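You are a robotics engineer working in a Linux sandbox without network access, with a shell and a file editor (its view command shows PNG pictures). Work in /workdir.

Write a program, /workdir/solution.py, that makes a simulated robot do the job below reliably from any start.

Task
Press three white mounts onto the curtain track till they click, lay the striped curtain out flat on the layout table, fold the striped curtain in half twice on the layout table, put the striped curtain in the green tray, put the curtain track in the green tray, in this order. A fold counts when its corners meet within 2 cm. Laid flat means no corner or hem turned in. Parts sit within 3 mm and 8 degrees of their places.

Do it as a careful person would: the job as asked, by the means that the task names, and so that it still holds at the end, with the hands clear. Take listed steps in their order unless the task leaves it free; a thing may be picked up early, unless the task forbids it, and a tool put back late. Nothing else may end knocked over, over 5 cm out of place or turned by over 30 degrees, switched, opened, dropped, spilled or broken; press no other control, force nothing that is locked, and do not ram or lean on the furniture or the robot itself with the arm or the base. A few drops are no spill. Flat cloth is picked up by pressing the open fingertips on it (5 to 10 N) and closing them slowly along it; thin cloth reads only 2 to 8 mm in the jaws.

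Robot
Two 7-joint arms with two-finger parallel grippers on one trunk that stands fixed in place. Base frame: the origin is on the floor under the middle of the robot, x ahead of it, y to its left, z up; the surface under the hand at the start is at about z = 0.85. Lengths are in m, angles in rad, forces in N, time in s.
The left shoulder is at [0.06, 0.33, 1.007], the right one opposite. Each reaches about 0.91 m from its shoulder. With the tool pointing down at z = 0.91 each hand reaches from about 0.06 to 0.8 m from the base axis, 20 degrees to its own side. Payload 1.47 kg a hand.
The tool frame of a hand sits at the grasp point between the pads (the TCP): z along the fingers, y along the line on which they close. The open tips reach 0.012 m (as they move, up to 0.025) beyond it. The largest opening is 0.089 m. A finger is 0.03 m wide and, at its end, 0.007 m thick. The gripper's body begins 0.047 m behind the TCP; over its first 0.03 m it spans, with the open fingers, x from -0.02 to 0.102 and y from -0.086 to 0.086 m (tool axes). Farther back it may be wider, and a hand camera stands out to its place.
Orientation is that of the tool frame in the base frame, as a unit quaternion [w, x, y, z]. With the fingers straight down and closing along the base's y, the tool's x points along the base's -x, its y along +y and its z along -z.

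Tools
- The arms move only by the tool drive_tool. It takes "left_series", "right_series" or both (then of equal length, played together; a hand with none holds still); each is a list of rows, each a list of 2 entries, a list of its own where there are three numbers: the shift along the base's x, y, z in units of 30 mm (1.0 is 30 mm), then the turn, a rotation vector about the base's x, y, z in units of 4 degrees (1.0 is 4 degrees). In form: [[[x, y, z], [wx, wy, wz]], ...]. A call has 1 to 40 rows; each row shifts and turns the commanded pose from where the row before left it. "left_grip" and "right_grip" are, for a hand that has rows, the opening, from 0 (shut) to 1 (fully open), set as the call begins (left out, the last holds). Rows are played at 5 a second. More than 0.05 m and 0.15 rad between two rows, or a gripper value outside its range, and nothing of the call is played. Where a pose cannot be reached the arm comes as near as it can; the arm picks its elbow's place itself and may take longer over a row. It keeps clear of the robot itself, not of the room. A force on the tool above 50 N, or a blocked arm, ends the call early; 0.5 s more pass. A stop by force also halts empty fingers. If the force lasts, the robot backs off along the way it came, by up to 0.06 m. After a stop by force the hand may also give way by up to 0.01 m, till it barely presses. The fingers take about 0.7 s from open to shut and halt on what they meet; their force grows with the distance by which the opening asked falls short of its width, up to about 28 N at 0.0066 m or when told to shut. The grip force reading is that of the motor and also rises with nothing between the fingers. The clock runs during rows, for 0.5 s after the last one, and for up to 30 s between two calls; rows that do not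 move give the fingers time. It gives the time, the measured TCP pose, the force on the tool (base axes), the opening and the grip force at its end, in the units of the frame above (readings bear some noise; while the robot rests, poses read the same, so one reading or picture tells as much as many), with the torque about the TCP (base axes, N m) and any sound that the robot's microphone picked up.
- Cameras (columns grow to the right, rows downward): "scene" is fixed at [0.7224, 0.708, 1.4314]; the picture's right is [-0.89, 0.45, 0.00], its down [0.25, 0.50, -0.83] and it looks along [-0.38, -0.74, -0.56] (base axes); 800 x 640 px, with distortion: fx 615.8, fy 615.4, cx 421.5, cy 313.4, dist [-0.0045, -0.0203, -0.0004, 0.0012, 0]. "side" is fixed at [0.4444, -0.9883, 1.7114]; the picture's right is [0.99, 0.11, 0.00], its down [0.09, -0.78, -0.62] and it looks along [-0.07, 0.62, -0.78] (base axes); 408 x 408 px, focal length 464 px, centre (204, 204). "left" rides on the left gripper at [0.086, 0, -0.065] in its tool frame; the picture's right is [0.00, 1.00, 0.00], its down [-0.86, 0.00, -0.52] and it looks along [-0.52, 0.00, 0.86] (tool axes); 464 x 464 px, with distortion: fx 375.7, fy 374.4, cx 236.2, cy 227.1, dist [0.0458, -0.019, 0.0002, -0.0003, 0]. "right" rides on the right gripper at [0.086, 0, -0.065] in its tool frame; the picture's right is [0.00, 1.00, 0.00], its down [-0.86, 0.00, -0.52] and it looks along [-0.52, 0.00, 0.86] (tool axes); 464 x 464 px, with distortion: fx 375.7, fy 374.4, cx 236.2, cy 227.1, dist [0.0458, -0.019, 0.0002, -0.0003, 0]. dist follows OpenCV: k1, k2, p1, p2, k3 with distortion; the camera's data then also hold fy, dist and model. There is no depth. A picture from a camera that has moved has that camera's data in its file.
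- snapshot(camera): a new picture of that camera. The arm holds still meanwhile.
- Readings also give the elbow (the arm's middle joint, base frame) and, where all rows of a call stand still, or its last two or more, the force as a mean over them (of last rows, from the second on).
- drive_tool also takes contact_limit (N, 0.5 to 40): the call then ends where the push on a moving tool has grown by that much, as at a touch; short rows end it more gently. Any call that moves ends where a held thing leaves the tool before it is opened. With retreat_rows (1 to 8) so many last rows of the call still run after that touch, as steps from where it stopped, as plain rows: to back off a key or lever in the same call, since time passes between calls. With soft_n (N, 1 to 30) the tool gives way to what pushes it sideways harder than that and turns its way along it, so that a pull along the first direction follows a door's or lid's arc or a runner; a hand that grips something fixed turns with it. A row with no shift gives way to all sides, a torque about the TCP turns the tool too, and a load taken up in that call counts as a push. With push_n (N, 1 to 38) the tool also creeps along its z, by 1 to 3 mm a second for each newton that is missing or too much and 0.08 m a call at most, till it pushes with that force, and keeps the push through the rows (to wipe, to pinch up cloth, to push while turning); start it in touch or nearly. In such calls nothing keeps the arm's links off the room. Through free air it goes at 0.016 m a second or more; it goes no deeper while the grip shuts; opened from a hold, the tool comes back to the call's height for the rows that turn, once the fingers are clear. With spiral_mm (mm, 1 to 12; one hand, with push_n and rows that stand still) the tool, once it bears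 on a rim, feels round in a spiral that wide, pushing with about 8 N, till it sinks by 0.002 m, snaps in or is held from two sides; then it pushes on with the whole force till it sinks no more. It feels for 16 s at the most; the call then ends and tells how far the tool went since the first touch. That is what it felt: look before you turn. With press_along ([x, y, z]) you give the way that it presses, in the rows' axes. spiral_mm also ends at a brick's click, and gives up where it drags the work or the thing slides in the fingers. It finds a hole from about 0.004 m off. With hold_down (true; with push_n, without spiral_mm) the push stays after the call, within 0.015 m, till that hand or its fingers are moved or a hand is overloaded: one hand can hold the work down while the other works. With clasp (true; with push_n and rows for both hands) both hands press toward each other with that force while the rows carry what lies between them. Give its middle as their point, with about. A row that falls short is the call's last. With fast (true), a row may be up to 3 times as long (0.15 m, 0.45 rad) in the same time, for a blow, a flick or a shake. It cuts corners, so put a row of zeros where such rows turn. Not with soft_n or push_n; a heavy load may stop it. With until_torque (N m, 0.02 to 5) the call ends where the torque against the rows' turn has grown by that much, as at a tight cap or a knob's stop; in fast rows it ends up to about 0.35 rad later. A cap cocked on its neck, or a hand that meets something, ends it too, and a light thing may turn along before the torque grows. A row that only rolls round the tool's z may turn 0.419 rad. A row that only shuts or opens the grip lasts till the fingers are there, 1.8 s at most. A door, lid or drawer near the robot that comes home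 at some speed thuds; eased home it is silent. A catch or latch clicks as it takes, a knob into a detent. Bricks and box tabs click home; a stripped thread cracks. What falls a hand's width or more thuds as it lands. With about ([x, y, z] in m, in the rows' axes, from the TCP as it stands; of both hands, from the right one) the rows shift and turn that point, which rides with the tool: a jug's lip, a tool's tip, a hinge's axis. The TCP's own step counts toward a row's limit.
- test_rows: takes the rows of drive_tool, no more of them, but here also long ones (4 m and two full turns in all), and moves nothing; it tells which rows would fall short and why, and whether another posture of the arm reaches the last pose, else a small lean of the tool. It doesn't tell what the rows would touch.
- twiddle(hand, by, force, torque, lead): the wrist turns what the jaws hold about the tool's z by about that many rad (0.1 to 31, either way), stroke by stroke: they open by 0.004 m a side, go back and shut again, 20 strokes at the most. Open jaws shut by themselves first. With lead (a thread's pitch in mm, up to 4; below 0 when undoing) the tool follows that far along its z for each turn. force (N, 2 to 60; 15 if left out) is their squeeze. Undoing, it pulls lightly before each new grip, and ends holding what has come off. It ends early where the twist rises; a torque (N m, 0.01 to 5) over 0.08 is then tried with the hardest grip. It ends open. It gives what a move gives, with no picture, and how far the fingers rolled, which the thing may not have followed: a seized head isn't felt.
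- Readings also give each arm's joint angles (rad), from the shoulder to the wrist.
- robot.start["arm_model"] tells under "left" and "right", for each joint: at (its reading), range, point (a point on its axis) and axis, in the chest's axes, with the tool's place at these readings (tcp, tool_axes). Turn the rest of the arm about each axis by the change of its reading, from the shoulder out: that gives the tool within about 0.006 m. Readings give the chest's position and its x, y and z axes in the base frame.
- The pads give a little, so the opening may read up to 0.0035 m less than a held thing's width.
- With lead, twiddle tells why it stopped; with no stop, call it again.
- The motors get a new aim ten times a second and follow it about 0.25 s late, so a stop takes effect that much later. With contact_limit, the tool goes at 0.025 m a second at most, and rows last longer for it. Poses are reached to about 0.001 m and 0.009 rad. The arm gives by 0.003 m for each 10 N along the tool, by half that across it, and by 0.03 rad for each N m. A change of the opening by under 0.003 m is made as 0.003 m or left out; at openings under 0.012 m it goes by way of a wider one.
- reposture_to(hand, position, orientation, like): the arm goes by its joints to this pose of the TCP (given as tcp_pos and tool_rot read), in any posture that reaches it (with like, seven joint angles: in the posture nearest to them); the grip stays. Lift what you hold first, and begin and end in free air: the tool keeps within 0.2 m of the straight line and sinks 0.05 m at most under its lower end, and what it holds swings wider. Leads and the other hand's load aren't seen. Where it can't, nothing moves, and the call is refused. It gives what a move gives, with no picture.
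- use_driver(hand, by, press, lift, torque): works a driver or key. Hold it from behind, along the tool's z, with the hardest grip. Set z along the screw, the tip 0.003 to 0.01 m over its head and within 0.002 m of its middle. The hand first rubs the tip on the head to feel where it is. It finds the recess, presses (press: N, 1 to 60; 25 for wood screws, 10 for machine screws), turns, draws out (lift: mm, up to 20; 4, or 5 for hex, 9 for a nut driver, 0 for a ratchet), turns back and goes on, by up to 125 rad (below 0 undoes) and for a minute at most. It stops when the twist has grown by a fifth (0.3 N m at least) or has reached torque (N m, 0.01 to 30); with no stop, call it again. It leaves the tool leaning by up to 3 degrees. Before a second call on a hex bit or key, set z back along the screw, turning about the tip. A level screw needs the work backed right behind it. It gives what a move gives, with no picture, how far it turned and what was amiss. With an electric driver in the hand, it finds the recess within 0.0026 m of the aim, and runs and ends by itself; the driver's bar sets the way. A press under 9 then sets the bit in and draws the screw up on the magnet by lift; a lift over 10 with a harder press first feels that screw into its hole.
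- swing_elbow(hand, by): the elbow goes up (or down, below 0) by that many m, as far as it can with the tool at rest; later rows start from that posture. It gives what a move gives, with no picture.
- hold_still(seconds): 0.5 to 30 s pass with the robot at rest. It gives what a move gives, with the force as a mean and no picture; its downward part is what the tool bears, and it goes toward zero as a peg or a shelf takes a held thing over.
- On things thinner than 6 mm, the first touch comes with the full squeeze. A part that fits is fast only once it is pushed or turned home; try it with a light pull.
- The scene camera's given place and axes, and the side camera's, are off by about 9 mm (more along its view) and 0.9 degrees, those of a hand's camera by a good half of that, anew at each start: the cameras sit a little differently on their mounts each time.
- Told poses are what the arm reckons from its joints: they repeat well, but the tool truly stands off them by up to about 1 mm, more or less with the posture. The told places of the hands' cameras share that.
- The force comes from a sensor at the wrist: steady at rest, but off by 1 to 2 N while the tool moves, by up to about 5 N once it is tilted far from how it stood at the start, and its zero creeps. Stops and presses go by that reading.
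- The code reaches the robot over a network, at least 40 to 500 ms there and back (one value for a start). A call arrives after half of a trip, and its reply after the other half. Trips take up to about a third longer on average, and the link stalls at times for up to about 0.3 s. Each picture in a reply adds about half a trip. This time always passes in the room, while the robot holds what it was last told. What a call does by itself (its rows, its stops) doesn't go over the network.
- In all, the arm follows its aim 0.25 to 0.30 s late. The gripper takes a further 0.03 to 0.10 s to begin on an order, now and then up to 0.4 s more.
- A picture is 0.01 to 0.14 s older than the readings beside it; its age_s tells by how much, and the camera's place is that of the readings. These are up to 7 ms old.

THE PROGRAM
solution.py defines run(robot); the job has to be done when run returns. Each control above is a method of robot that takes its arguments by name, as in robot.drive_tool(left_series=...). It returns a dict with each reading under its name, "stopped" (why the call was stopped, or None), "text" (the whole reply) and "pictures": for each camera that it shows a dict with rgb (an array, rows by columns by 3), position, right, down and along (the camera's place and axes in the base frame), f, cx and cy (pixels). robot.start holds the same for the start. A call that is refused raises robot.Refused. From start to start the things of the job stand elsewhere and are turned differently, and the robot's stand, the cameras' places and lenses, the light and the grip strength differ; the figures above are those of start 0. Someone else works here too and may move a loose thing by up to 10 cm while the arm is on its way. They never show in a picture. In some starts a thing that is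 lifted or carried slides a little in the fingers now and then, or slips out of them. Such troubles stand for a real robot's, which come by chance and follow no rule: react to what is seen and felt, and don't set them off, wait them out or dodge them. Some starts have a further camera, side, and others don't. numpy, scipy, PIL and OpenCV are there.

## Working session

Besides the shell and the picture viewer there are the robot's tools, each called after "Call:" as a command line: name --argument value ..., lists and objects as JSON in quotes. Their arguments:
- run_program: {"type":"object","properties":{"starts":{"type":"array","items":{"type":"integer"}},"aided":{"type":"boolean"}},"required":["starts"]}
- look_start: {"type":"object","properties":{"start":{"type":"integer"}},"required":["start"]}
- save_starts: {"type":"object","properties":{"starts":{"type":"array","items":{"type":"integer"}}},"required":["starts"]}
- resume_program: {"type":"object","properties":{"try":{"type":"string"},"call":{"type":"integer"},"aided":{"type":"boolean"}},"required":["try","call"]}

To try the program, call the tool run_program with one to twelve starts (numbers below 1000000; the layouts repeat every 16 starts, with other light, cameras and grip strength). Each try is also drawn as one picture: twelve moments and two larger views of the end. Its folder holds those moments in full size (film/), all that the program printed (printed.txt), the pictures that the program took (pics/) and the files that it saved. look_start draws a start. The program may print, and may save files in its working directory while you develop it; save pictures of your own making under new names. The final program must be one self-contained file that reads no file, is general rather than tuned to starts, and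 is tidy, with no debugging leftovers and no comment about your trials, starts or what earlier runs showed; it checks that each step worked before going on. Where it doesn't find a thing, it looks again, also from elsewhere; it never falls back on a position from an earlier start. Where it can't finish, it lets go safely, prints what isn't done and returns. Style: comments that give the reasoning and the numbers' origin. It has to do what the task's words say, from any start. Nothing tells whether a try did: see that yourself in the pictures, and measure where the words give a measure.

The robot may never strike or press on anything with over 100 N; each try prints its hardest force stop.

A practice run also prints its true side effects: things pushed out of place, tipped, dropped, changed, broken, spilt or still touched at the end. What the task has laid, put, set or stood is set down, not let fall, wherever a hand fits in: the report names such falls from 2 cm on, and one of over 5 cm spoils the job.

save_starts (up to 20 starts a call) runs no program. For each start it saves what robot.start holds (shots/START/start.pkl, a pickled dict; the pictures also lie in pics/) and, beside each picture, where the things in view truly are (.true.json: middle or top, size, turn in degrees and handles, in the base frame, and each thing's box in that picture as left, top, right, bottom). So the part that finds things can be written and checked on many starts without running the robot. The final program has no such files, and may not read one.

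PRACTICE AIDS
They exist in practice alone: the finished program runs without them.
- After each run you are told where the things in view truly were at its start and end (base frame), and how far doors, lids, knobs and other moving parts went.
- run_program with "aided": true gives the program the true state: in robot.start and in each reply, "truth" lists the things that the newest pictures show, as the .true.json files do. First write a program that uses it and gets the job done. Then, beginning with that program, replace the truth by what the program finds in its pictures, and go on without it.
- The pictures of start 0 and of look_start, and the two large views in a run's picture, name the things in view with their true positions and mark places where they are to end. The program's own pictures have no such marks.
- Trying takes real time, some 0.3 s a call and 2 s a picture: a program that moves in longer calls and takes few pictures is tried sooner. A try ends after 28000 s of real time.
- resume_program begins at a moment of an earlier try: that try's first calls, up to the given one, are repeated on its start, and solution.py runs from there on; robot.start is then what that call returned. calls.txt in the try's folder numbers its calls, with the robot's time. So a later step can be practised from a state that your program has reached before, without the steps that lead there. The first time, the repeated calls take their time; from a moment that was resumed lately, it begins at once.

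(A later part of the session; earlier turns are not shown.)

View /workdir/view/m.png

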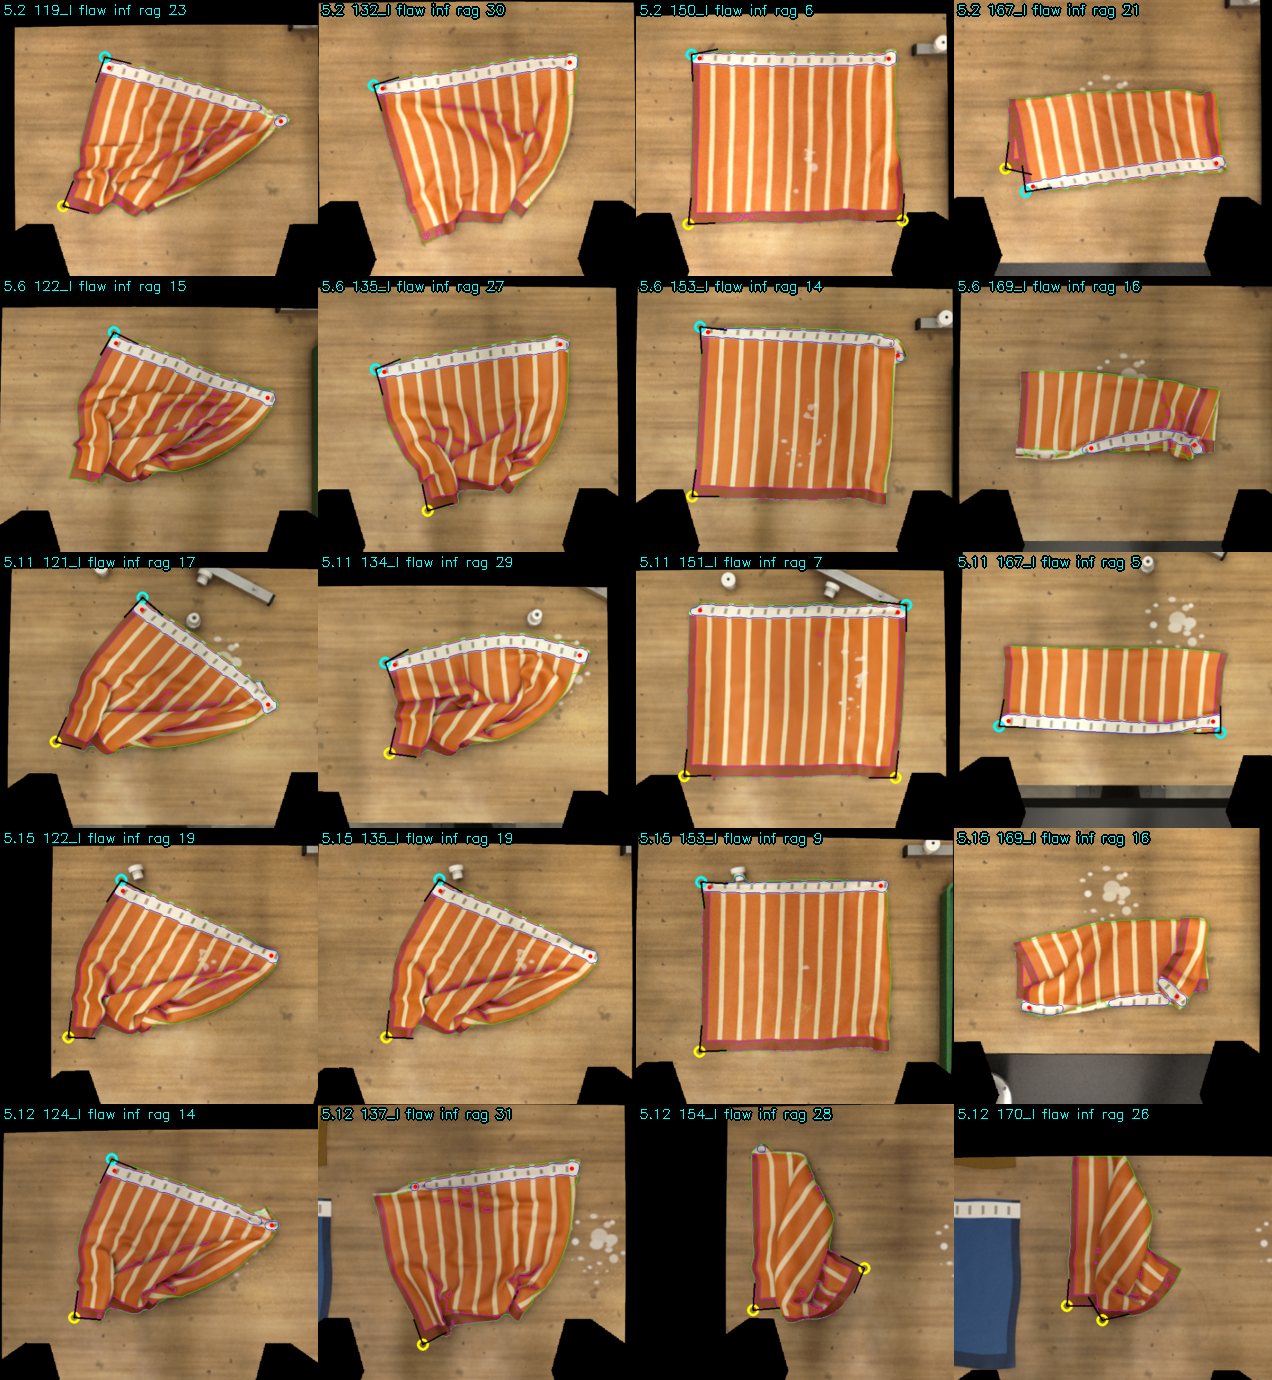

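```bash
cd /workdir; ls; ls prog dev src runs | head -100; cat prog/10_base.py prog/20_pictures.py
```

```text
dev
mont.py
pics
prog
runs
shots
solution.py
src
start0
summ.py
tools.py
view
dev:
cal_test.py
off.py
stages.py
t1.py
t2.py
t3.py
t4.py
t5.py
t6.py
t7.py
t8.py

prog:
10_base.py
20_pictures.py
30_parts.py
40_cloth.py

runs:
002_start0
003_start12
003_start4
004_start0
004_start1
004_start10
004_start13
004_start14
004_start2
004_start3
004_start5
004_start9
005_start0
005_start1
005_start11
005_start12
005_start13
005_start14
005_start15
005_start2
005_start4
005_start6
005_start7
005_start8
006_start0

src:
base0.py
base1.py
cam.py
exp.py
exp2.py
exp3.py
exp4.py
"""Fit three mounts to a curtain track, lay out and fold a curtain, and put both in the tray.

All looking is done with the two hand cameras, which are first calibrated on the grain of the
table. Every step is a loop of look, act, look again, so whatever slips or is moved is simply
found anew. Sizes of things were measured in the pictures; those of the robot are from its data.
"""
import math
from dataclasses import dataclass, replace

import cv2
import numpy as np
from scipy.optimize import least_squares
from scipy.spatial.transform import Rotation

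PI = math.pi
HANDS = ('left', 'right')
SIDE = {'left': 1, 'right': -1}
OTHER = {'left': 'right', 'right': 'left'}
SHOULDER = {'left': np.array([0.06, 0.33, 1.007]), 'right': np.array([0.06, -0.33, 1.007])}
OPEN = 0.089                        # widest opening of the jaws
TIP = 0.025                         # fingertips beyond the TCP with the jaws nearly shut
TABLE = 0.85

MOUNT_HEIGHT, MOUNT_HEAD = 0.022, 0.026
TRACK_LENGTH, TRACK_WIDTH, TRACK_TOP = 0.312, 0.018, TABLE + 0.012
STUD_PITCH, STUD_HEIGHT, STUD_WIDTH = 0.115, 0.008, 0.0055
CLOTH_LONG, CLOTH_SHORT = 0.40, 0.32    # the white tape runs along a long edge
TRAY_SIZE, TRAY_RIM, TRAY_FLOOR = (0.37, 0.28), TABLE + 0.035, TABLE + 0.004


class GiveUp(Exception):
    """A step could not be done, even after trying again."""


# ---------------------------------------------------------------------------------- geometry

def wrap(angle):
    return (angle + PI) % (2 * PI) - PI


def unit(angle):
    return np.array([math.cos(angle), math.sin(angle)])


def heading(v):
    return math.atan2(v[1], v[0])


def norm(v):
    return np.linalg.norm(v, axis=-1)


def normal(v):
    """The level vector turned a quarter turn to the left."""
    return np.array([-v[1], v[0]])


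def at_height(xy, z):
    xy = np.asarray(xy, float)[..., :2]
    return np.concatenate([xy, np.full(xy.shape[:-1] + (1,), z)], -1)


@dataclass
class Pose:
    """A tool pose. At yaw 0 the fingers point down and the camera is on the robot's side; the
    tool is then tilted so that the fingers point along `lean`, whose length is the angle."""
    p: np.ndarray
    yaw: float
    lean: np.ndarray = (0.0, 0.0)

    def __post_init__(self):
        self.p, self.lean = np.array(self.p, float), np.array(self.lean, float)

    def axes(self):
        tilt = Rotation.from_rotvec([self.lean[1], -self.lean[0], 0])
        return (tilt * Rotation.from_rotvec([0, 0, self.yaw])).as_matrix() @ np.diag([-1., 1., -1.])

    def toward(self, other, t):
        return Pose(self.p + t * (other.p - self.p), self.yaw + t * (other.yaw - self.yaw),
                    self.lean + t * (other.lean - self.lean))

    def at(self, p):
        return replace(self, p=p)

    def z(self, z):
        return self.at(at_height(self.p, z))

    def up(self, dz):
        return self.z(self.p[2] + dz)

    def drawn_back(self, distance):
        """Moved back along the fingers."""
        return self.at(self.p - distance * self.axes()[:, 2])


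def azimuth(hand, p):
    return heading(np.asarray(p)[:2] - SHOULDER[hand][:2])


def legal(hand, pose):
    """The same pose with its yaw in the one turn that the last joint allows. That turn begins
    at the arm's azimuth; crossing its end would swing the elbow down onto the table."""
    start = azimuth(hand, pose.p)
    return replace(pose, yaw=start + SIDE[hand] * ((SIDE[hand] * (pose.yaw - start)) % (2 * PI)))


def yaw_room(hand, pose):
    """How far the last joint is from its limit, in rad."""
    return abs(wrap(pose.yaw - azimuth(hand, pose.p)))


def reach_room(hand, pose):
    """Reach to spare, in m. By the arm model the wrist centre lies 0.247 behind the TCP and
    0.076 toward the shoulder, and gets at most 0.649 from the shoulder."""
    along = pose.axes()[:, 2]
    wrist = pose.p - 0.247 * along - SHOULDER[hand]
    outward = wrist - along * (wrist @ along)
    return 0.649 - norm(wrist - 0.076 * outward / norm(outward))


def feasible(hand, *poses):
    return all(reach_room(hand, p) > 0.008 and yaw_room(hand, p) > 0.45 for p in poses)


# ---------------------------------------------------------------------------------- pictures

class Picture:
    """A hand camera's picture, with its geometry and its colours relative to the table's wood.

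    Colour is kept as log(R/G) and log(G/B): these hardly change in shadow, and taking off the
    wood's own values removes the camera's colour cast.
    """

    def __init__(self, data, tool, opening, error=np.zeros(6)):
        self.told = np.array(data['position'], float), np.array(
            [data['right'], data['down'], data['along']], float).T
        self.lens = np.array([[data['f'], 0, data['cx']],
                              [0, data.get('fy', data['f']), data['cy']], [0, 0, 1]], float)
        self.dist = np.array(data.get('dist', [0] * 5), float)
        self.tool, self.opening = tool, opening
        self.correct(error)
        rgb = cv2.GaussianBlur(np.asarray(data['rgb'], np.float32), (0, 0), 0.7) + 4
        self.light = np.log(rgb.mean(2))
        red, yellow = np.log(rgb[..., 0] / rgb[..., 1]), np.log(rgb[..., 1] / rgb[..., 2])
        # Wood reads about (0.22, 0.35) and fills most of any view; home in on its own value.
        wood = np.array([0.22, 0.35])
        for spread in (0.2, 0.12, 0.08):
            near = (abs(red - wood[0]) < spread) & (abs(yellow - wood[1]) < 1.4 * spread)
            if near.any():
                wood = np.median(red[near]), np.median(yellow[near])
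        self.red, self.yellow = red - np.float32(wood[0]), yellow - np.float32(wood[1])
        self.light -= np.median(self.light[near] if near.any() else self.light)

    def correct(self, error):
        """Apply the camera's mounting error: a shift and a turn in its own axes."""
        position, axes = self.told
        self.position = position + axes @ error[:3]
        self.axes = axes @ Rotation.from_rotvec(error[3:]).as_matrix()

    def pixel(self, points):
        q = (np.asarray(points, float) - self.position) @ self.axes
        depth = np.maximum(q[..., 2], 1e-3)
        x, y = q[..., 0] / depth, q[..., 1] / depth
        k1, k2, p1, p2, k3 = self.dist
        r2 = np.minimum(x * x + y * y, 1.5)     # the lens model only holds inside the picture
        gain = 1 + r2 * (k1 + r2 * (k2 + r2 * k3))
        u = x * gain + 2 * p1 * x * y + p2 * (r2 + 2 * x * x)
        v = y * gain + p1 * (r2 + 2 * y * y) + 2 * p2 * x * y
        return np.stack([u, v], -1) * np.diag(self.lens)[:2] + self.lens[:2, 2]

    def point(self, pixels, z):
        """Where the rays of these pixels (n by 2) meet the level z."""
        flat = cv2.undistortPoints(np.asarray(pixels, float)[:, None], self.lens, self.dist)[:, 0]
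        rays = at_height(flat, 1.0) @ self.axes.T
        return (self.position + rays * (z - self.position[2]) / rays[:, 2:])[:, :2]

    def clear(self):
        """1 where the view is not hidden by the hand's own fingers and their links."""
        mask = np.ones(self.light.shape, np.uint8)
        half, tip = self.opening / 2, TIP + 0.001 - 1.64 * self.opening ** 2
        for side in (-1, 1):
            hull = [[x, side * y, z] for x in (-0.016, 0.016) for y, z in (
                (half - 0.001, tip), (half + 0.009, tip), (half - 0.001, -0.05),
                (half + 0.018, tip - 0.03), (half + 0.045, -0.05))]
            outline = self.pixel(self.tool.p + np.array(hull) @ self.tool.axes().T)
            cv2.fillConvexPoly(mask, cv2.convexHull(outline.round().astype(np.int32)), 0)
        return mask


class Plan:
    """Pictures redrawn from straight above on the level z, in a grid that is turned by `turn`
    about `origin`. Each cell comes from the picture that sees it most steeply."""

    def __init__(self, pictures, z, cell, origin, half_size, turn=0.0):
        self.cell, self.origin = cell, np.asarray(origin, float)[:2]
        self.frame = np.array([unit(turn), normal(unit(turn))])
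        self.middle = np.round(np.broadcast_to(half_size, 2) / cell).astype(int)
        shape = tuple(2 * self.middle + 1)
        self.xy = self.place(np.stack(np.indices(shape), -1))
        self.light, self.red, self.yellow = np.zeros((3,) + shape, np.float32)
        best = np.full(shape, np.inf)
        for picture in pictures:
            uv = picture.pixel(at_height(self.xy, z)).astype(np.float32)
            warp = lambda image: cv2.remap(image, uv[..., 0], uv[..., 1], cv2.INTER_LINEAR)
            off = norm(self.xy - picture.position[:2])
            use = (warp(picture.clear().astype(np.float32)) > 0.99) & (off < best)
            best[use] = off[use]
            for name in ('light', 'red', 'yellow'):
                getattr(self, name)[use] = warp(getattr(picture, name))[use]
        self.seen = np.isfinite(best)
        # White, grey and black read about (-0.17, -0.27): `pale` is 1 there and 0 on wood.
        self.pale = -(self.red + self.yellow) / 0.44
        self.wood = self.seen & (abs(self.red) < 0.11) & (abs(self.pale) < 0.55) \
            & (self.light > -1.1)
        self.grey = np.clip((self.pale - 0.3) / 0.4, 0, 1) * self.seen \
            * (self.pale < 2) * (self.red > -0.42) * (self.red < 0.05)

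    def place(self, index):
        return self.origin + (np.asarray(index) - self.middle) * self.cell @ self.frame

    def index(self, xy):
        return (np.asarray(xy)[..., :2] - self.origin) @ self.frame.T / self.cell + self.middle

    def sample(self, image, xy):
        index = self.index(xy).astype(np.float32)
        rows = index.reshape(-1, index.shape[-2] if index.ndim > 1 else 1, 2)
        values = cv2.remap(image.astype(np.float32), rows[..., 1], rows[..., 0], cv2.INTER_LINEAR)
        return values.reshape(index.shape[:-1])

    def morph(self, mask, operation, diameter):
        size = int(round(diameter / self.cell)) | 1
        disc = cv2.getStructuringElement(cv2.MORPH_ELLIPSE, (size, size))
        return cv2.morphologyEx(mask.astype(np.uint8), operation, disc) > 0

    def opened(self, mask, diameter):
        return self.morph(mask, cv2.MORPH_OPEN, diameter)

    def closed(self, mask, diameter):
        return self.morph(mask, cv2.MORPH_CLOSE, diameter)

    def distance(self, mask):
        """Distance from each cell to the mask, in m."""
        return cv2.distanceTransform((~mask).astype(np.uint8), cv2.DIST_L2, 5) * self.cell

    def blurred(self, image, sigma):
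        return cv2.GaussianBlur(image.astype(np.float32), (0, 0), sigma / self.cell)


def peak(scores):
    """The index of the highest score, to a fraction of a cell, and that score."""
    top = np.unravel_index(scores.argmax(), scores.shape)
    index = np.array(top, float)
    for axis, i in enumerate(top):
        if 0 < i < scores.shape[axis] - 1:
            low, mid, high = (scores[top[:axis] + (i + k,) + top[axis + 1:]] for k in (-1, 0, 1))
            index[axis] += 0.5 * (low - high) / min(low - 2 * mid + high, -1e-9)
    return index, scores[top]


def largest(mask):
    count, labels, stats, _ = cv2.connectedComponentsWithStats(mask.astype(np.uint8))
    return labels == 1 + np.argmax(stats[1:, cv2.CC_STAT_AREA]) if count > 1 else mask


def match_grain(pictures, search):
    """Spots of the table's grain seen in two pictures: (i, j, pixels in i, pixels in j)."""
    half, plans = 16, []       # patches of 33 mm hold a knot or two
    for picture in pictures:
        plan = Plan([picture], TABLE, 0.001, (0.52, 0.05), (0.33, 0.5))
        grain = plan.blurred(plan.light, 0.001) - plan.blurred(plan.light, 0.004)
        flat = plan.distance(plan.opened(~plan.wood, 0.005)) > 0.022
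        plans.append((grain, flat))
    reach, matches = half + search, []
    inner = np.zeros_like(flat)
    inner[reach:-reach, reach:-reach] = True
    for i, (grain, flat) in enumerate(plans):
        for j, (other, other_flat) in enumerate(plans[:i]):
            spots = cv2.goodFeaturesToTrack(grain, 40, 0.01, 15, blockSize=7,
                                            mask=(flat & other_flat & inner).astype(np.uint8))
            pairs = []
            for col, row in [] if spots is None else spots[:, 0].astype(int):
                cut = lambda image, n: image[row - n:row + n + 1, col - n:col + n + 1]
                shift, score = peak(cv2.matchTemplate(cut(other, reach), cut(grain, half),
                                                      cv2.TM_CCOEFF_NORMED))
                if score > 0.7 and abs(shift - search).max() < search:
                    pairs.append([[row, col], [row, col] + shift - search])
            if len(pairs) > 2:
                spots = at_height(plan.place(pairs), TABLE)
                matches.append((i, j, pictures[i].pixel(spots[:, 0]),
                                pictures[j].pixel(spots[:, 1])))
    return matches


def camera_errors(shots):
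    """Mounting errors of the hand cameras that make all (hand, picture) agree about the table."""
    pictures = [picture for _, picture in shots]
    spread = np.tile([0.005] * 3 + [0.009] * 3, 2)      # as the robot's data give it

    def misfit(errors):
        for hand, picture in shots:
            picture.correct(errors.reshape(2, 6)[HANDS.index(hand)])
        gaps = [(pictures[i].point(a, TABLE) - pictures[j].point(b, TABLE)).ravel() / 0.0005
                for i, j, a, b in matches]
        return np.concatenate(gaps + [errors / spread])

    errors = np.zeros(12)
    for search in (28, 5):                              # mm: first wide, then fine
        matches = match_grain(pictures, search)
        for loss in ('soft_l1', 'cauchy'):
            errors = least_squares(misfit, errors, loss=loss, x_scale=spread).x
        misfit(errors)
    return dict(zip(HANDS, errors.reshape(2, 6)))
```

```bash
cd /workdir; cat prog/30_parts.py prog/40_cloth.py
```

```text
# ---------------------------------------------------------------------------------- finding parts

def ring(centre, radius, count=16):
    angles = np.arange(count) * 2 * PI / count
    return centre + radius * np.stack([np.cos(angles), np.sin(angles)], -1)


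def dark_dots(plan, least):
    """Centres of the small dark spots on a grey or white ground, the darkest first."""
    dots = plan.blurred(plan.light, 0.005) - plan.blurred(plan.light, 0.0015)
    dots[plan.blurred(plan.grey, 0.005) < 0.65] = 0
    tops = np.argwhere((dots > least) & (dots == cv2.dilate(dots, np.ones((7, 7))))
                       & (plan.distance(~plan.seen) > 0.004))
    found = []
    for row, col in sorted(tops, key=lambda top: -dots[tuple(top)]):
        if row > 0 and col > 0:
            found.append(plan.place(peak(dots[row - 1:row + 2, col - 1:col + 2])[0]
                                    + (row - 1, col - 1)))
    return found


def find_mounts(pictures, near, span, floor=TABLE):
    """Mounts that stand upright on `floor`: an evenly white disc with a dark dot in its middle.

    The dashes on the curtains' tape are oblong and paler (0.5 under their ground at most, the
    dots 0.6 and more), and the paint spots on the table have no dot. A quarter of the disc may
    be hidden, as under the edge of the curtain.
    """
    plan = Plan(pictures, floor + MOUNT_HEIGHT, 0.001, near, span)
    found = []
    for dot in dark_dots(plan, 0.1):
        face = np.median(plan.sample(plan.light, ring(dot, 0.006)))
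        depth = face - plan.sample(plan.light, dot)
        rim = ring(dot, 0.01)
        even = (plan.sample(plan.grey, rim) > 0.6) & (abs(plan.sample(plan.light, rim) - face) < 0.15)
        oblong = np.ptp(plan.sample(plan.light, ring(dot, 0.003))) > 0.35 * depth
        if depth > 0.5 and not oblong and even.mean() > 0.65:
            found.append(dot)
    return found


@dataclass
class Track:
    centre: np.ndarray
    angle: float

    def along(self, distance):
        return self.centre + np.multiply.outer(distance, unit(self.angle))

    def stud(self, number):
        """Studs are numbered -1, 0 and 1."""
        return self.along(number * STUD_PITCH)

    def outline(self):
        return self.along(np.linspace(-0.5, 0.5, 27) * TRACK_LENGTH)


def find_track(pictures, near, span):
    """The track: a grey bar with bare wood along both sides, which the curtains' tape lacks."""
    plan = Plan(pictures, TRACK_TOP, 0.003, near, span)
    offsets = (np.stack(np.indices((105, 105)), -1) - 52) * plan.cell
    best = (0, None)
    for angle in np.arange(0, PI, PI / 60):
        inside = abs(offsets @ unit(angle)) < 0.47 * TRACK_LENGTH
        across = offsets @ normal(unit(angle))
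        mean = lambda image, kernel: cv2.filter2D(image.astype(np.float32), -1, kernel / kernel.sum(),
                                                  borderType=cv2.BORDER_CONSTANT)
        sides = [mean(plan.wood, inside & (abs(across - v) < 0.003)) for v in (-0.02, 0.02)]
        index, score = peak(mean(plan.grey, inside & (abs(across) < 0.005))
                            + 0.4 * np.minimum(*sides))
        if score > best[0]:
            best = score, Track(plan.place(index), angle)
    return refine_track(pictures, best[1], 0.05) if best[0] > 0.8 else None


def refine_track(pictures, guess, slack):
    """Fit the track's long edges and the inner edges of its black end caps, starting from a
    guess that may be `slack` off lengthwise. None if it is not there; one end in view is enough."""
    track = fit_track_edges(pictures, guess, 0.45 * TRACK_LENGTH)
    if track is None:
        return None
    plan = Plan(pictures, TRACK_TOP, 0.0005, track.centre, (0.18 + slack, 0.005), track.angle)
    seen = plan.seen.all(1)
    light = np.where(seen, plan.light.mean(1), np.nan)
    spots = plan.middle[0] + np.arange(-slack, slack, plan.cell) / plan.cell
    read = lambda u: np.interp(spots + u / plan.cell, np.arange(len(light)), light)
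    cap = TRACK_LENGTH / 2 - 0.006          # the caps are 6 mm long
    step = sum(np.nan_to_num(read(end * (cap - 0.002)) - read(end * (cap + 0.002)))
               * np.nan_to_num(read(end * (cap + 0.003)) < -0.35) for end in (-1, 1))
    index, contrast = peak(step)
    return Track(track.along(index[0] * plan.cell - slack), track.angle) if contrast > 0.3 else None


def fit_track_edges(pictures, guess, half_length):
    """Shift and turn a stretch of track across its length so that its top face fits."""
    plan = Plan(pictures, TRACK_TOP, 0.0005, guess.centre, (half_length, 0.03), guess.angle)
    grey, light = plan.blurred(plan.grey, 0.0005), plan.blurred(plan.light, 0.0005)
    cells = lambda v: int(round(v / plan.cell))
    read = lambda image, v: np.roll(image, -cells(v), 1)
    edge, fit = TRACK_WIDTH / 2, 0
    for side in (-1, 1):
        inner, outer = side * (edge - 0.001), side * (edge + 0.001)
        # The side face that shows in slanted views may be grey too, but it is darker.
        fit = fit + (read(grey, inner) - read(grey, outer) + 0.5 * read(grey, side * 0.005)
                     + 0.5 * np.minimum(abs(read(light, inner) - read(light, outer)), 0.6)) \
            * read(plan.distance(~plan.seen) > 0.002, outer)
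    rows = np.flatnonzero(plan.seen[:, plan.middle[1]])[::4]
    if len(rows) < 20:
        return None
    u = (rows - rows.mean()) * plan.cell
    shifts, slopes = np.arange(-0.012, 0.012, plan.cell), np.arange(-0.1, 0.1, 0.002)
    cols = plan.middle[1] + (shifts[:, None, None] + slopes[:, None] * u) / plan.cell
    scores = fit[rows, np.clip(cols.round().astype(int), 0, fit.shape[1] - 1)].mean(-1)
    (shift, slope), score = peak(scores)
    if score < 1.2:
        return None
    slope = slopes[0] + slope * 0.002
    shift = shifts[0] + shift * plan.cell + slope * (plan.middle[0] - rows.mean()) * plan.cell
    return Track(guess.centre + shift * normal(unit(guess.angle)), guess.angle + slope)


def find_stud(picture, track, number):
    """A bare stud, from close by and from across the track. The track's edges give its place
    one way; the other way it is the only thing on the plain metal with two edges its width apart."""
    stretch = fit_track_edges([picture], Track(track.stud(number), track.angle), 0.03)
    if stretch is None:
        return None
    plan = Plan([picture], TRACK_TOP, 0.00025, stretch.centre, (0.025, 0.02), stretch.angle)
    slope = np.minimum(abs(np.gradient(plan.blurred(plan.light, 0.0003), axis=0)) / plan.cell, 250)
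    # Seen at a slant, the stud leans away from the camera; follow both flanks up its height.
    lean = (stretch.centre - picture.position[:2]) / (picture.position[2] - TRACK_TOP - STUD_HEIGHT)
    flank = normal(lean / norm(lean)) * STUD_WIDTH / 2
    offsets = np.arange(-0.008, 0.008, plan.cell)
    axis = stretch.along(offsets)[:, None] + np.linspace(0, STUD_HEIGHT, 12)[:, None] * lean
    flanks = [plan.sample(slope, axis + side * flank).mean(1) for side in (-1, 1)]
    outside = [plan.sample(slope, axis + side * 1.6 * flank).mean(1) for side in (-1, 1)]
    index, score = peak(np.sqrt(flanks[0] * flanks[1]) - np.mean(outside, 0))
    return stretch.along(offsets[0] + index[0] * plan.cell) if score > 20 else None


def find_held_mount(picture, below_tcp):
    """The dot of the mount in the jaws, if its top is still that far under the TCP."""
    plan = Plan([picture], picture.tool.p[2] - below_tcp, 0.0005, picture.tool.p, 0.02)
    dots = plan.blurred(plan.light, 0.004) - plan.blurred(plan.light, 0.0012)
    dots[plan.distance(~plan.seen) < 0.006] = 0
    index, contrast = peak(dots)
    return plan.place(index) if contrast > 0.15 else None


def green(plan):
    return plan.opened((plan.red < -0.45) & (plan.yellow > -0.1), 0.01)


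def find_tray(pictures, near):
    """Middle of the green tray and the direction of its long side, if it is wholly in view."""
    plan = Plan(pictures, TRAY_RIM, 0.002, near, 0.36)
    cells = np.argwhere(largest(green(plan)))
    if len(cells) < 100:
        return None
    corners = plan.place(cv2.boxPoints(cv2.minAreaRect(cells.astype(np.float32))))
    long, short = sorted(np.diff(corners[:3], axis=0), key=norm, reverse=True)
    if abs(np.array([norm(long), norm(short)]) - TRAY_SIZE).max() > 0.025:
        return None
    return corners.mean(0), heading(long * np.sign(long[0]))


# ---------------------------------------------------------------------------------- seeing the curtain

def orange(plan):
    """Body and hem of the striped curtain; the red swatch is much less yellow."""
    return plan.opened((plan.red > 0.17) & (plan.yellow > -0.05), 0.003)


def line_through(points):
    middle = points.mean(0)
    direction = np.linalg.svd(points - middle, full_matrices=False)[2][0]
    return middle, direction * np.sign(direction @ (points[-1] - points[0]) + 1e-12)


def crossing(a, b):
    """Where two lines (point, direction) meet."""
    return a[0] + a[1] * ((b[0] - a[0]) @ normal(b[1])) / (a[1] @ normal(b[1]) + 1e-12)


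@dataclass
class Corner:
    """A real corner of the curtain, with the directions in which its two edges leave it."""
    xy: np.ndarray
    edges: list
    tape: int = None        # which of the two edges carries the tape


class Cloth:
    """The striped curtain from above: orange with cream stripes, a white tape along one edge
    and a dark hem along the other three. An edge that shows neither is a fold."""

    def __init__(self, pictures, near, table):
        self.plan = plan = Plan(pictures, TABLE + 0.002, 0.001, near, (0.42, 0.5))
        # Closing by 20 mm bridges the cream stripes, by 45 mm the tape as well.
        core = largest(plan.closed(orange(plan), 0.02))
        self.found = core.sum() * plan.cell ** 2 > 0.004
        if not self.found:
            return
        close_by = plan.distance(core) < 0.035
        coloured = orange(plan) & close_by
        white = (plan.pale > 0.5) & (plan.grey > 0) & (plan.light > -0.6) & close_by \
            & (plan.closed(coloured, 0.045) | ~table.marked(plan.xy))
        self.tape = plan.opened(plan.closed(white, 0.003), 0.014)   # too wide for a stripe
        # The hem's hue, (G - B) / (R - B), is 0.09 under the body's and its light 0.35 under.
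        red, blue = np.exp(plan.red + 0.17), np.exp(-plan.yellow - 0.27)
        hue = (1 - blue) / np.maximum(red - blue, 1e-3)
        hue, light = (image - np.percentile(image[coloured], 55) for image in (hue, plan.light))
        self.hem = plan.opened(coloured & (hue < -0.01) & (hue / 0.09 + light / 0.35 < -1), 0.005)
        # A 3 mm strip of the body shows outside the tape, whose corners the opening has rounded.
        fringe = (plan.distance(self.tape) < 0.006) & (white | (plan.red > 0.08))
        body = largest(plan.closed(core | coloured | self.tape | fringe, 0.016))
        border = max(cv2.findContours(body.astype(np.uint8), cv2.RETR_EXTERNAL,
                                      cv2.CHAIN_APPROX_NONE)[0], key=len)
        self.body = cv2.fillPoly(np.zeros(body.shape, np.uint8), [border], 1) > 0
        self.tape &= self.body
        self.hem &= self.body
        self.centre = plan.xy[self.body].mean(0)
        self.whole = plan.distance(~plan.seen)[self.body].min() > 0.003
        # The outline in steps of 1 mm, running anticlockwise.
        points = plan.place(border[:, 0, ::-1])
        if cv2.contourArea(points.astype(np.float32), oriented=True) < 0:
            points = points[::-1]
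        run = np.cumsum(norm(points - np.roll(points, 1, 0)))
        self.outline = np.stack([np.interp(np.arange(0, run[-1], 0.001), run, c) for c in points.T], -1)

    def stretch(self, start, first, last):
        """Outline points from `first` to `last` mm on from the point numbered `start`."""
        return self.outline[(start + np.linspace(first, last, abs(last - first) + 1).astype(int))
                            % len(self.outline)]

    def share(self, mask, points):
        return self.plan.sample(mask, points).mean()

    def corners(self):
        """The curtain's real corners on the outline: about square, with hem or tape on both edges."""
        ahead, behind = (np.roll(self.outline, n, 0) - self.outline for n in (-30, 30))
        angle = np.arctan2(ahead[:, 0] * behind[:, 1] - ahead[:, 1] * behind[:, 0],
                           (ahead * behind).sum(1)) % (2 * PI)
        sharpest = np.min([np.roll(angle, n) for n in range(-20, 21)], 0)
        found = []
        for i in np.flatnonzero((angle == sharpest) & (angle < 2.1) & (angle > 1.0)):
            lines = [line_through(self.stretch(i, 5 * way, 36 * way)) for way in (1, -1)]
            xy, edges = crossing(*lines), [line[1] for line in lines]
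            if norm(xy - self.outline[i]) > 0.012 or abs(edges[0] @ edges[1]) > 0.45:
                continue
            # Look at the middle of the hem (14 mm wide or more) and of the tape (3 to 25 mm in).
            inside = lambda way, first, last, depth: self.stretch(i, first * way, last * way) \
                + depth * way * normal(edges[way < 0])
            hem = [self.share(self.hem, inside(way, 28, 48, 0.007)) > 0.6 for way in (1, -1)]
            tape = [self.share(self.tape, inside(way, 10, 48, 0.013)) > 0.7 for way in (1, -1)]
            if all(hem) and self.share(self.hem, xy + 0.01 * sum(edges)) > 0.5:
                found.append(Corner(xy, edges))
            found += [Corner(xy, edges, k) for k in (0, 1) if tape[k] and hem[1 - k]]
        return found

    def tape_ends(self):
        """Points on the visible tape 15 mm from its two ends, the right one first."""
        points = self.plan.xy[self.tape]
        if len(points) < 200:
            return None
        middle, direction = line_through(points)
        along = (points - middle) @ direction * np.sign(direction[1] + 1e-9)
        ends = [points[abs(along - limit) < 0.03] for limit in (along.min(), along.max())]
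        return [end[norm(end - np.median(end, axis=0)).argmin()] for end in ends]

    def quadrangle(self):
        """The corners, anticlockwise, of four straight sides fitted to the outline, and the
        outline's largest distance from those sides."""
        box = cv2.boxPoints(cv2.minAreaRect(self.outline.astype(np.float32))).astype(float)
        box = box[np.argsort([heading(c - box.mean(0)) for c in box])]
        for _ in range(2):
            sides = [(a, (b - a) / norm(b - a)) for a, b in zip(box, np.roll(box, -1, 0))]
            off = np.array([abs((self.outline - a) @ normal(d)) for a, d in sides])
            own = [self.outline[off.argmin(0) == k] for k in range(4)]
            if min(map(len, own)) < 20:
                return box, np.inf
            lines = [line_through(points) for points in own]
            box = np.array([crossing(lines[k - 1], lines[k]) for k in range(4)])
        return box, off.min(0).max()

    def edging(self, a, b):
        """How much of the worst 5 cm of the side from a to b (anticlockwise) shows hem or tape."""
        along = np.arange(0.01, norm(b - a) - 0.01, 0.002)[:, None] * (b - a) / norm(b - a) + a
        inward = normal(b - a) / norm(b - a)
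        shows = np.max([self.plan.sample(self.hem | self.tape, along + depth * inward)
                        for depth in (0.007, 0.013)], 0)
        return np.convolve(shows, np.ones(25) / 25, 'valid').min() if len(shows) > 25 else 0

    def flaw(self):
        """How far, in m, the curtain is from a flat rectangle of its size; infinite if an edge
        or corner is turned in."""
        box, ragged = self.quadrangle()
        following = np.roll(box, -1, 0)
        if not self.whole or ragged > 0.03 or len(self.corners()) < 4 \
                or min(self.edging(a, b) for a, b in zip(box, following)) < 0.7:
            return np.inf
        sides = norm(following - box)
        size = np.roll([CLOTH_LONG, CLOTH_SHORT] * 2, int(sides[1] > sides[0]))
        skew = abs(norm(box[0] - box[2]) - norm(box[1] - box[3])) / 2
        return max(abs(sides - size).max(), skew, ragged)


class Table:
    """What lies on the table that is no part of the job, from a view of all of it."""

    def __init__(self, pictures, parts=()):
        self.plan = plan = Plan(pictures, TABLE, 0.002, (0.5, 0), (0.42, 0.8))
        curtain = plan.distance(largest(plan.closed(orange(plan), 0.02)))
        other = plan.seen & ~plan.wood & (curtain > 0.035)
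        # The paint spots are flat and at most 5 cm across, so they are in nobody's way.
        things = plan.opened(other & (plan.grey < 0.1), 0.012) | plan.opened(other, 0.06)
        self.marks = plan.distance(plan.seen & (plan.pale > 0.4) & (curtain > 0.035)) < 0.004
        self.clearance = plan.distance(things)
        self.to_curtain = curtain
        wood = plan.xy[plan.opened(plan.wood, 0.02) & (abs(plan.xy[..., 1]) < 0.3)]
        self.edge = np.percentile(wood[:, 0], 0.5)      # x of the table's near edge

    def marked(self, xy):
        return self.plan.sample(self.marks, xy) > 0.5

    def room(self, xy):
        """The least distance of these points from other things and from the table's edge."""
        return min(self.plan.sample(self.clearance, xy).min(), np.min(xy[..., 0]) - self.edge)
```

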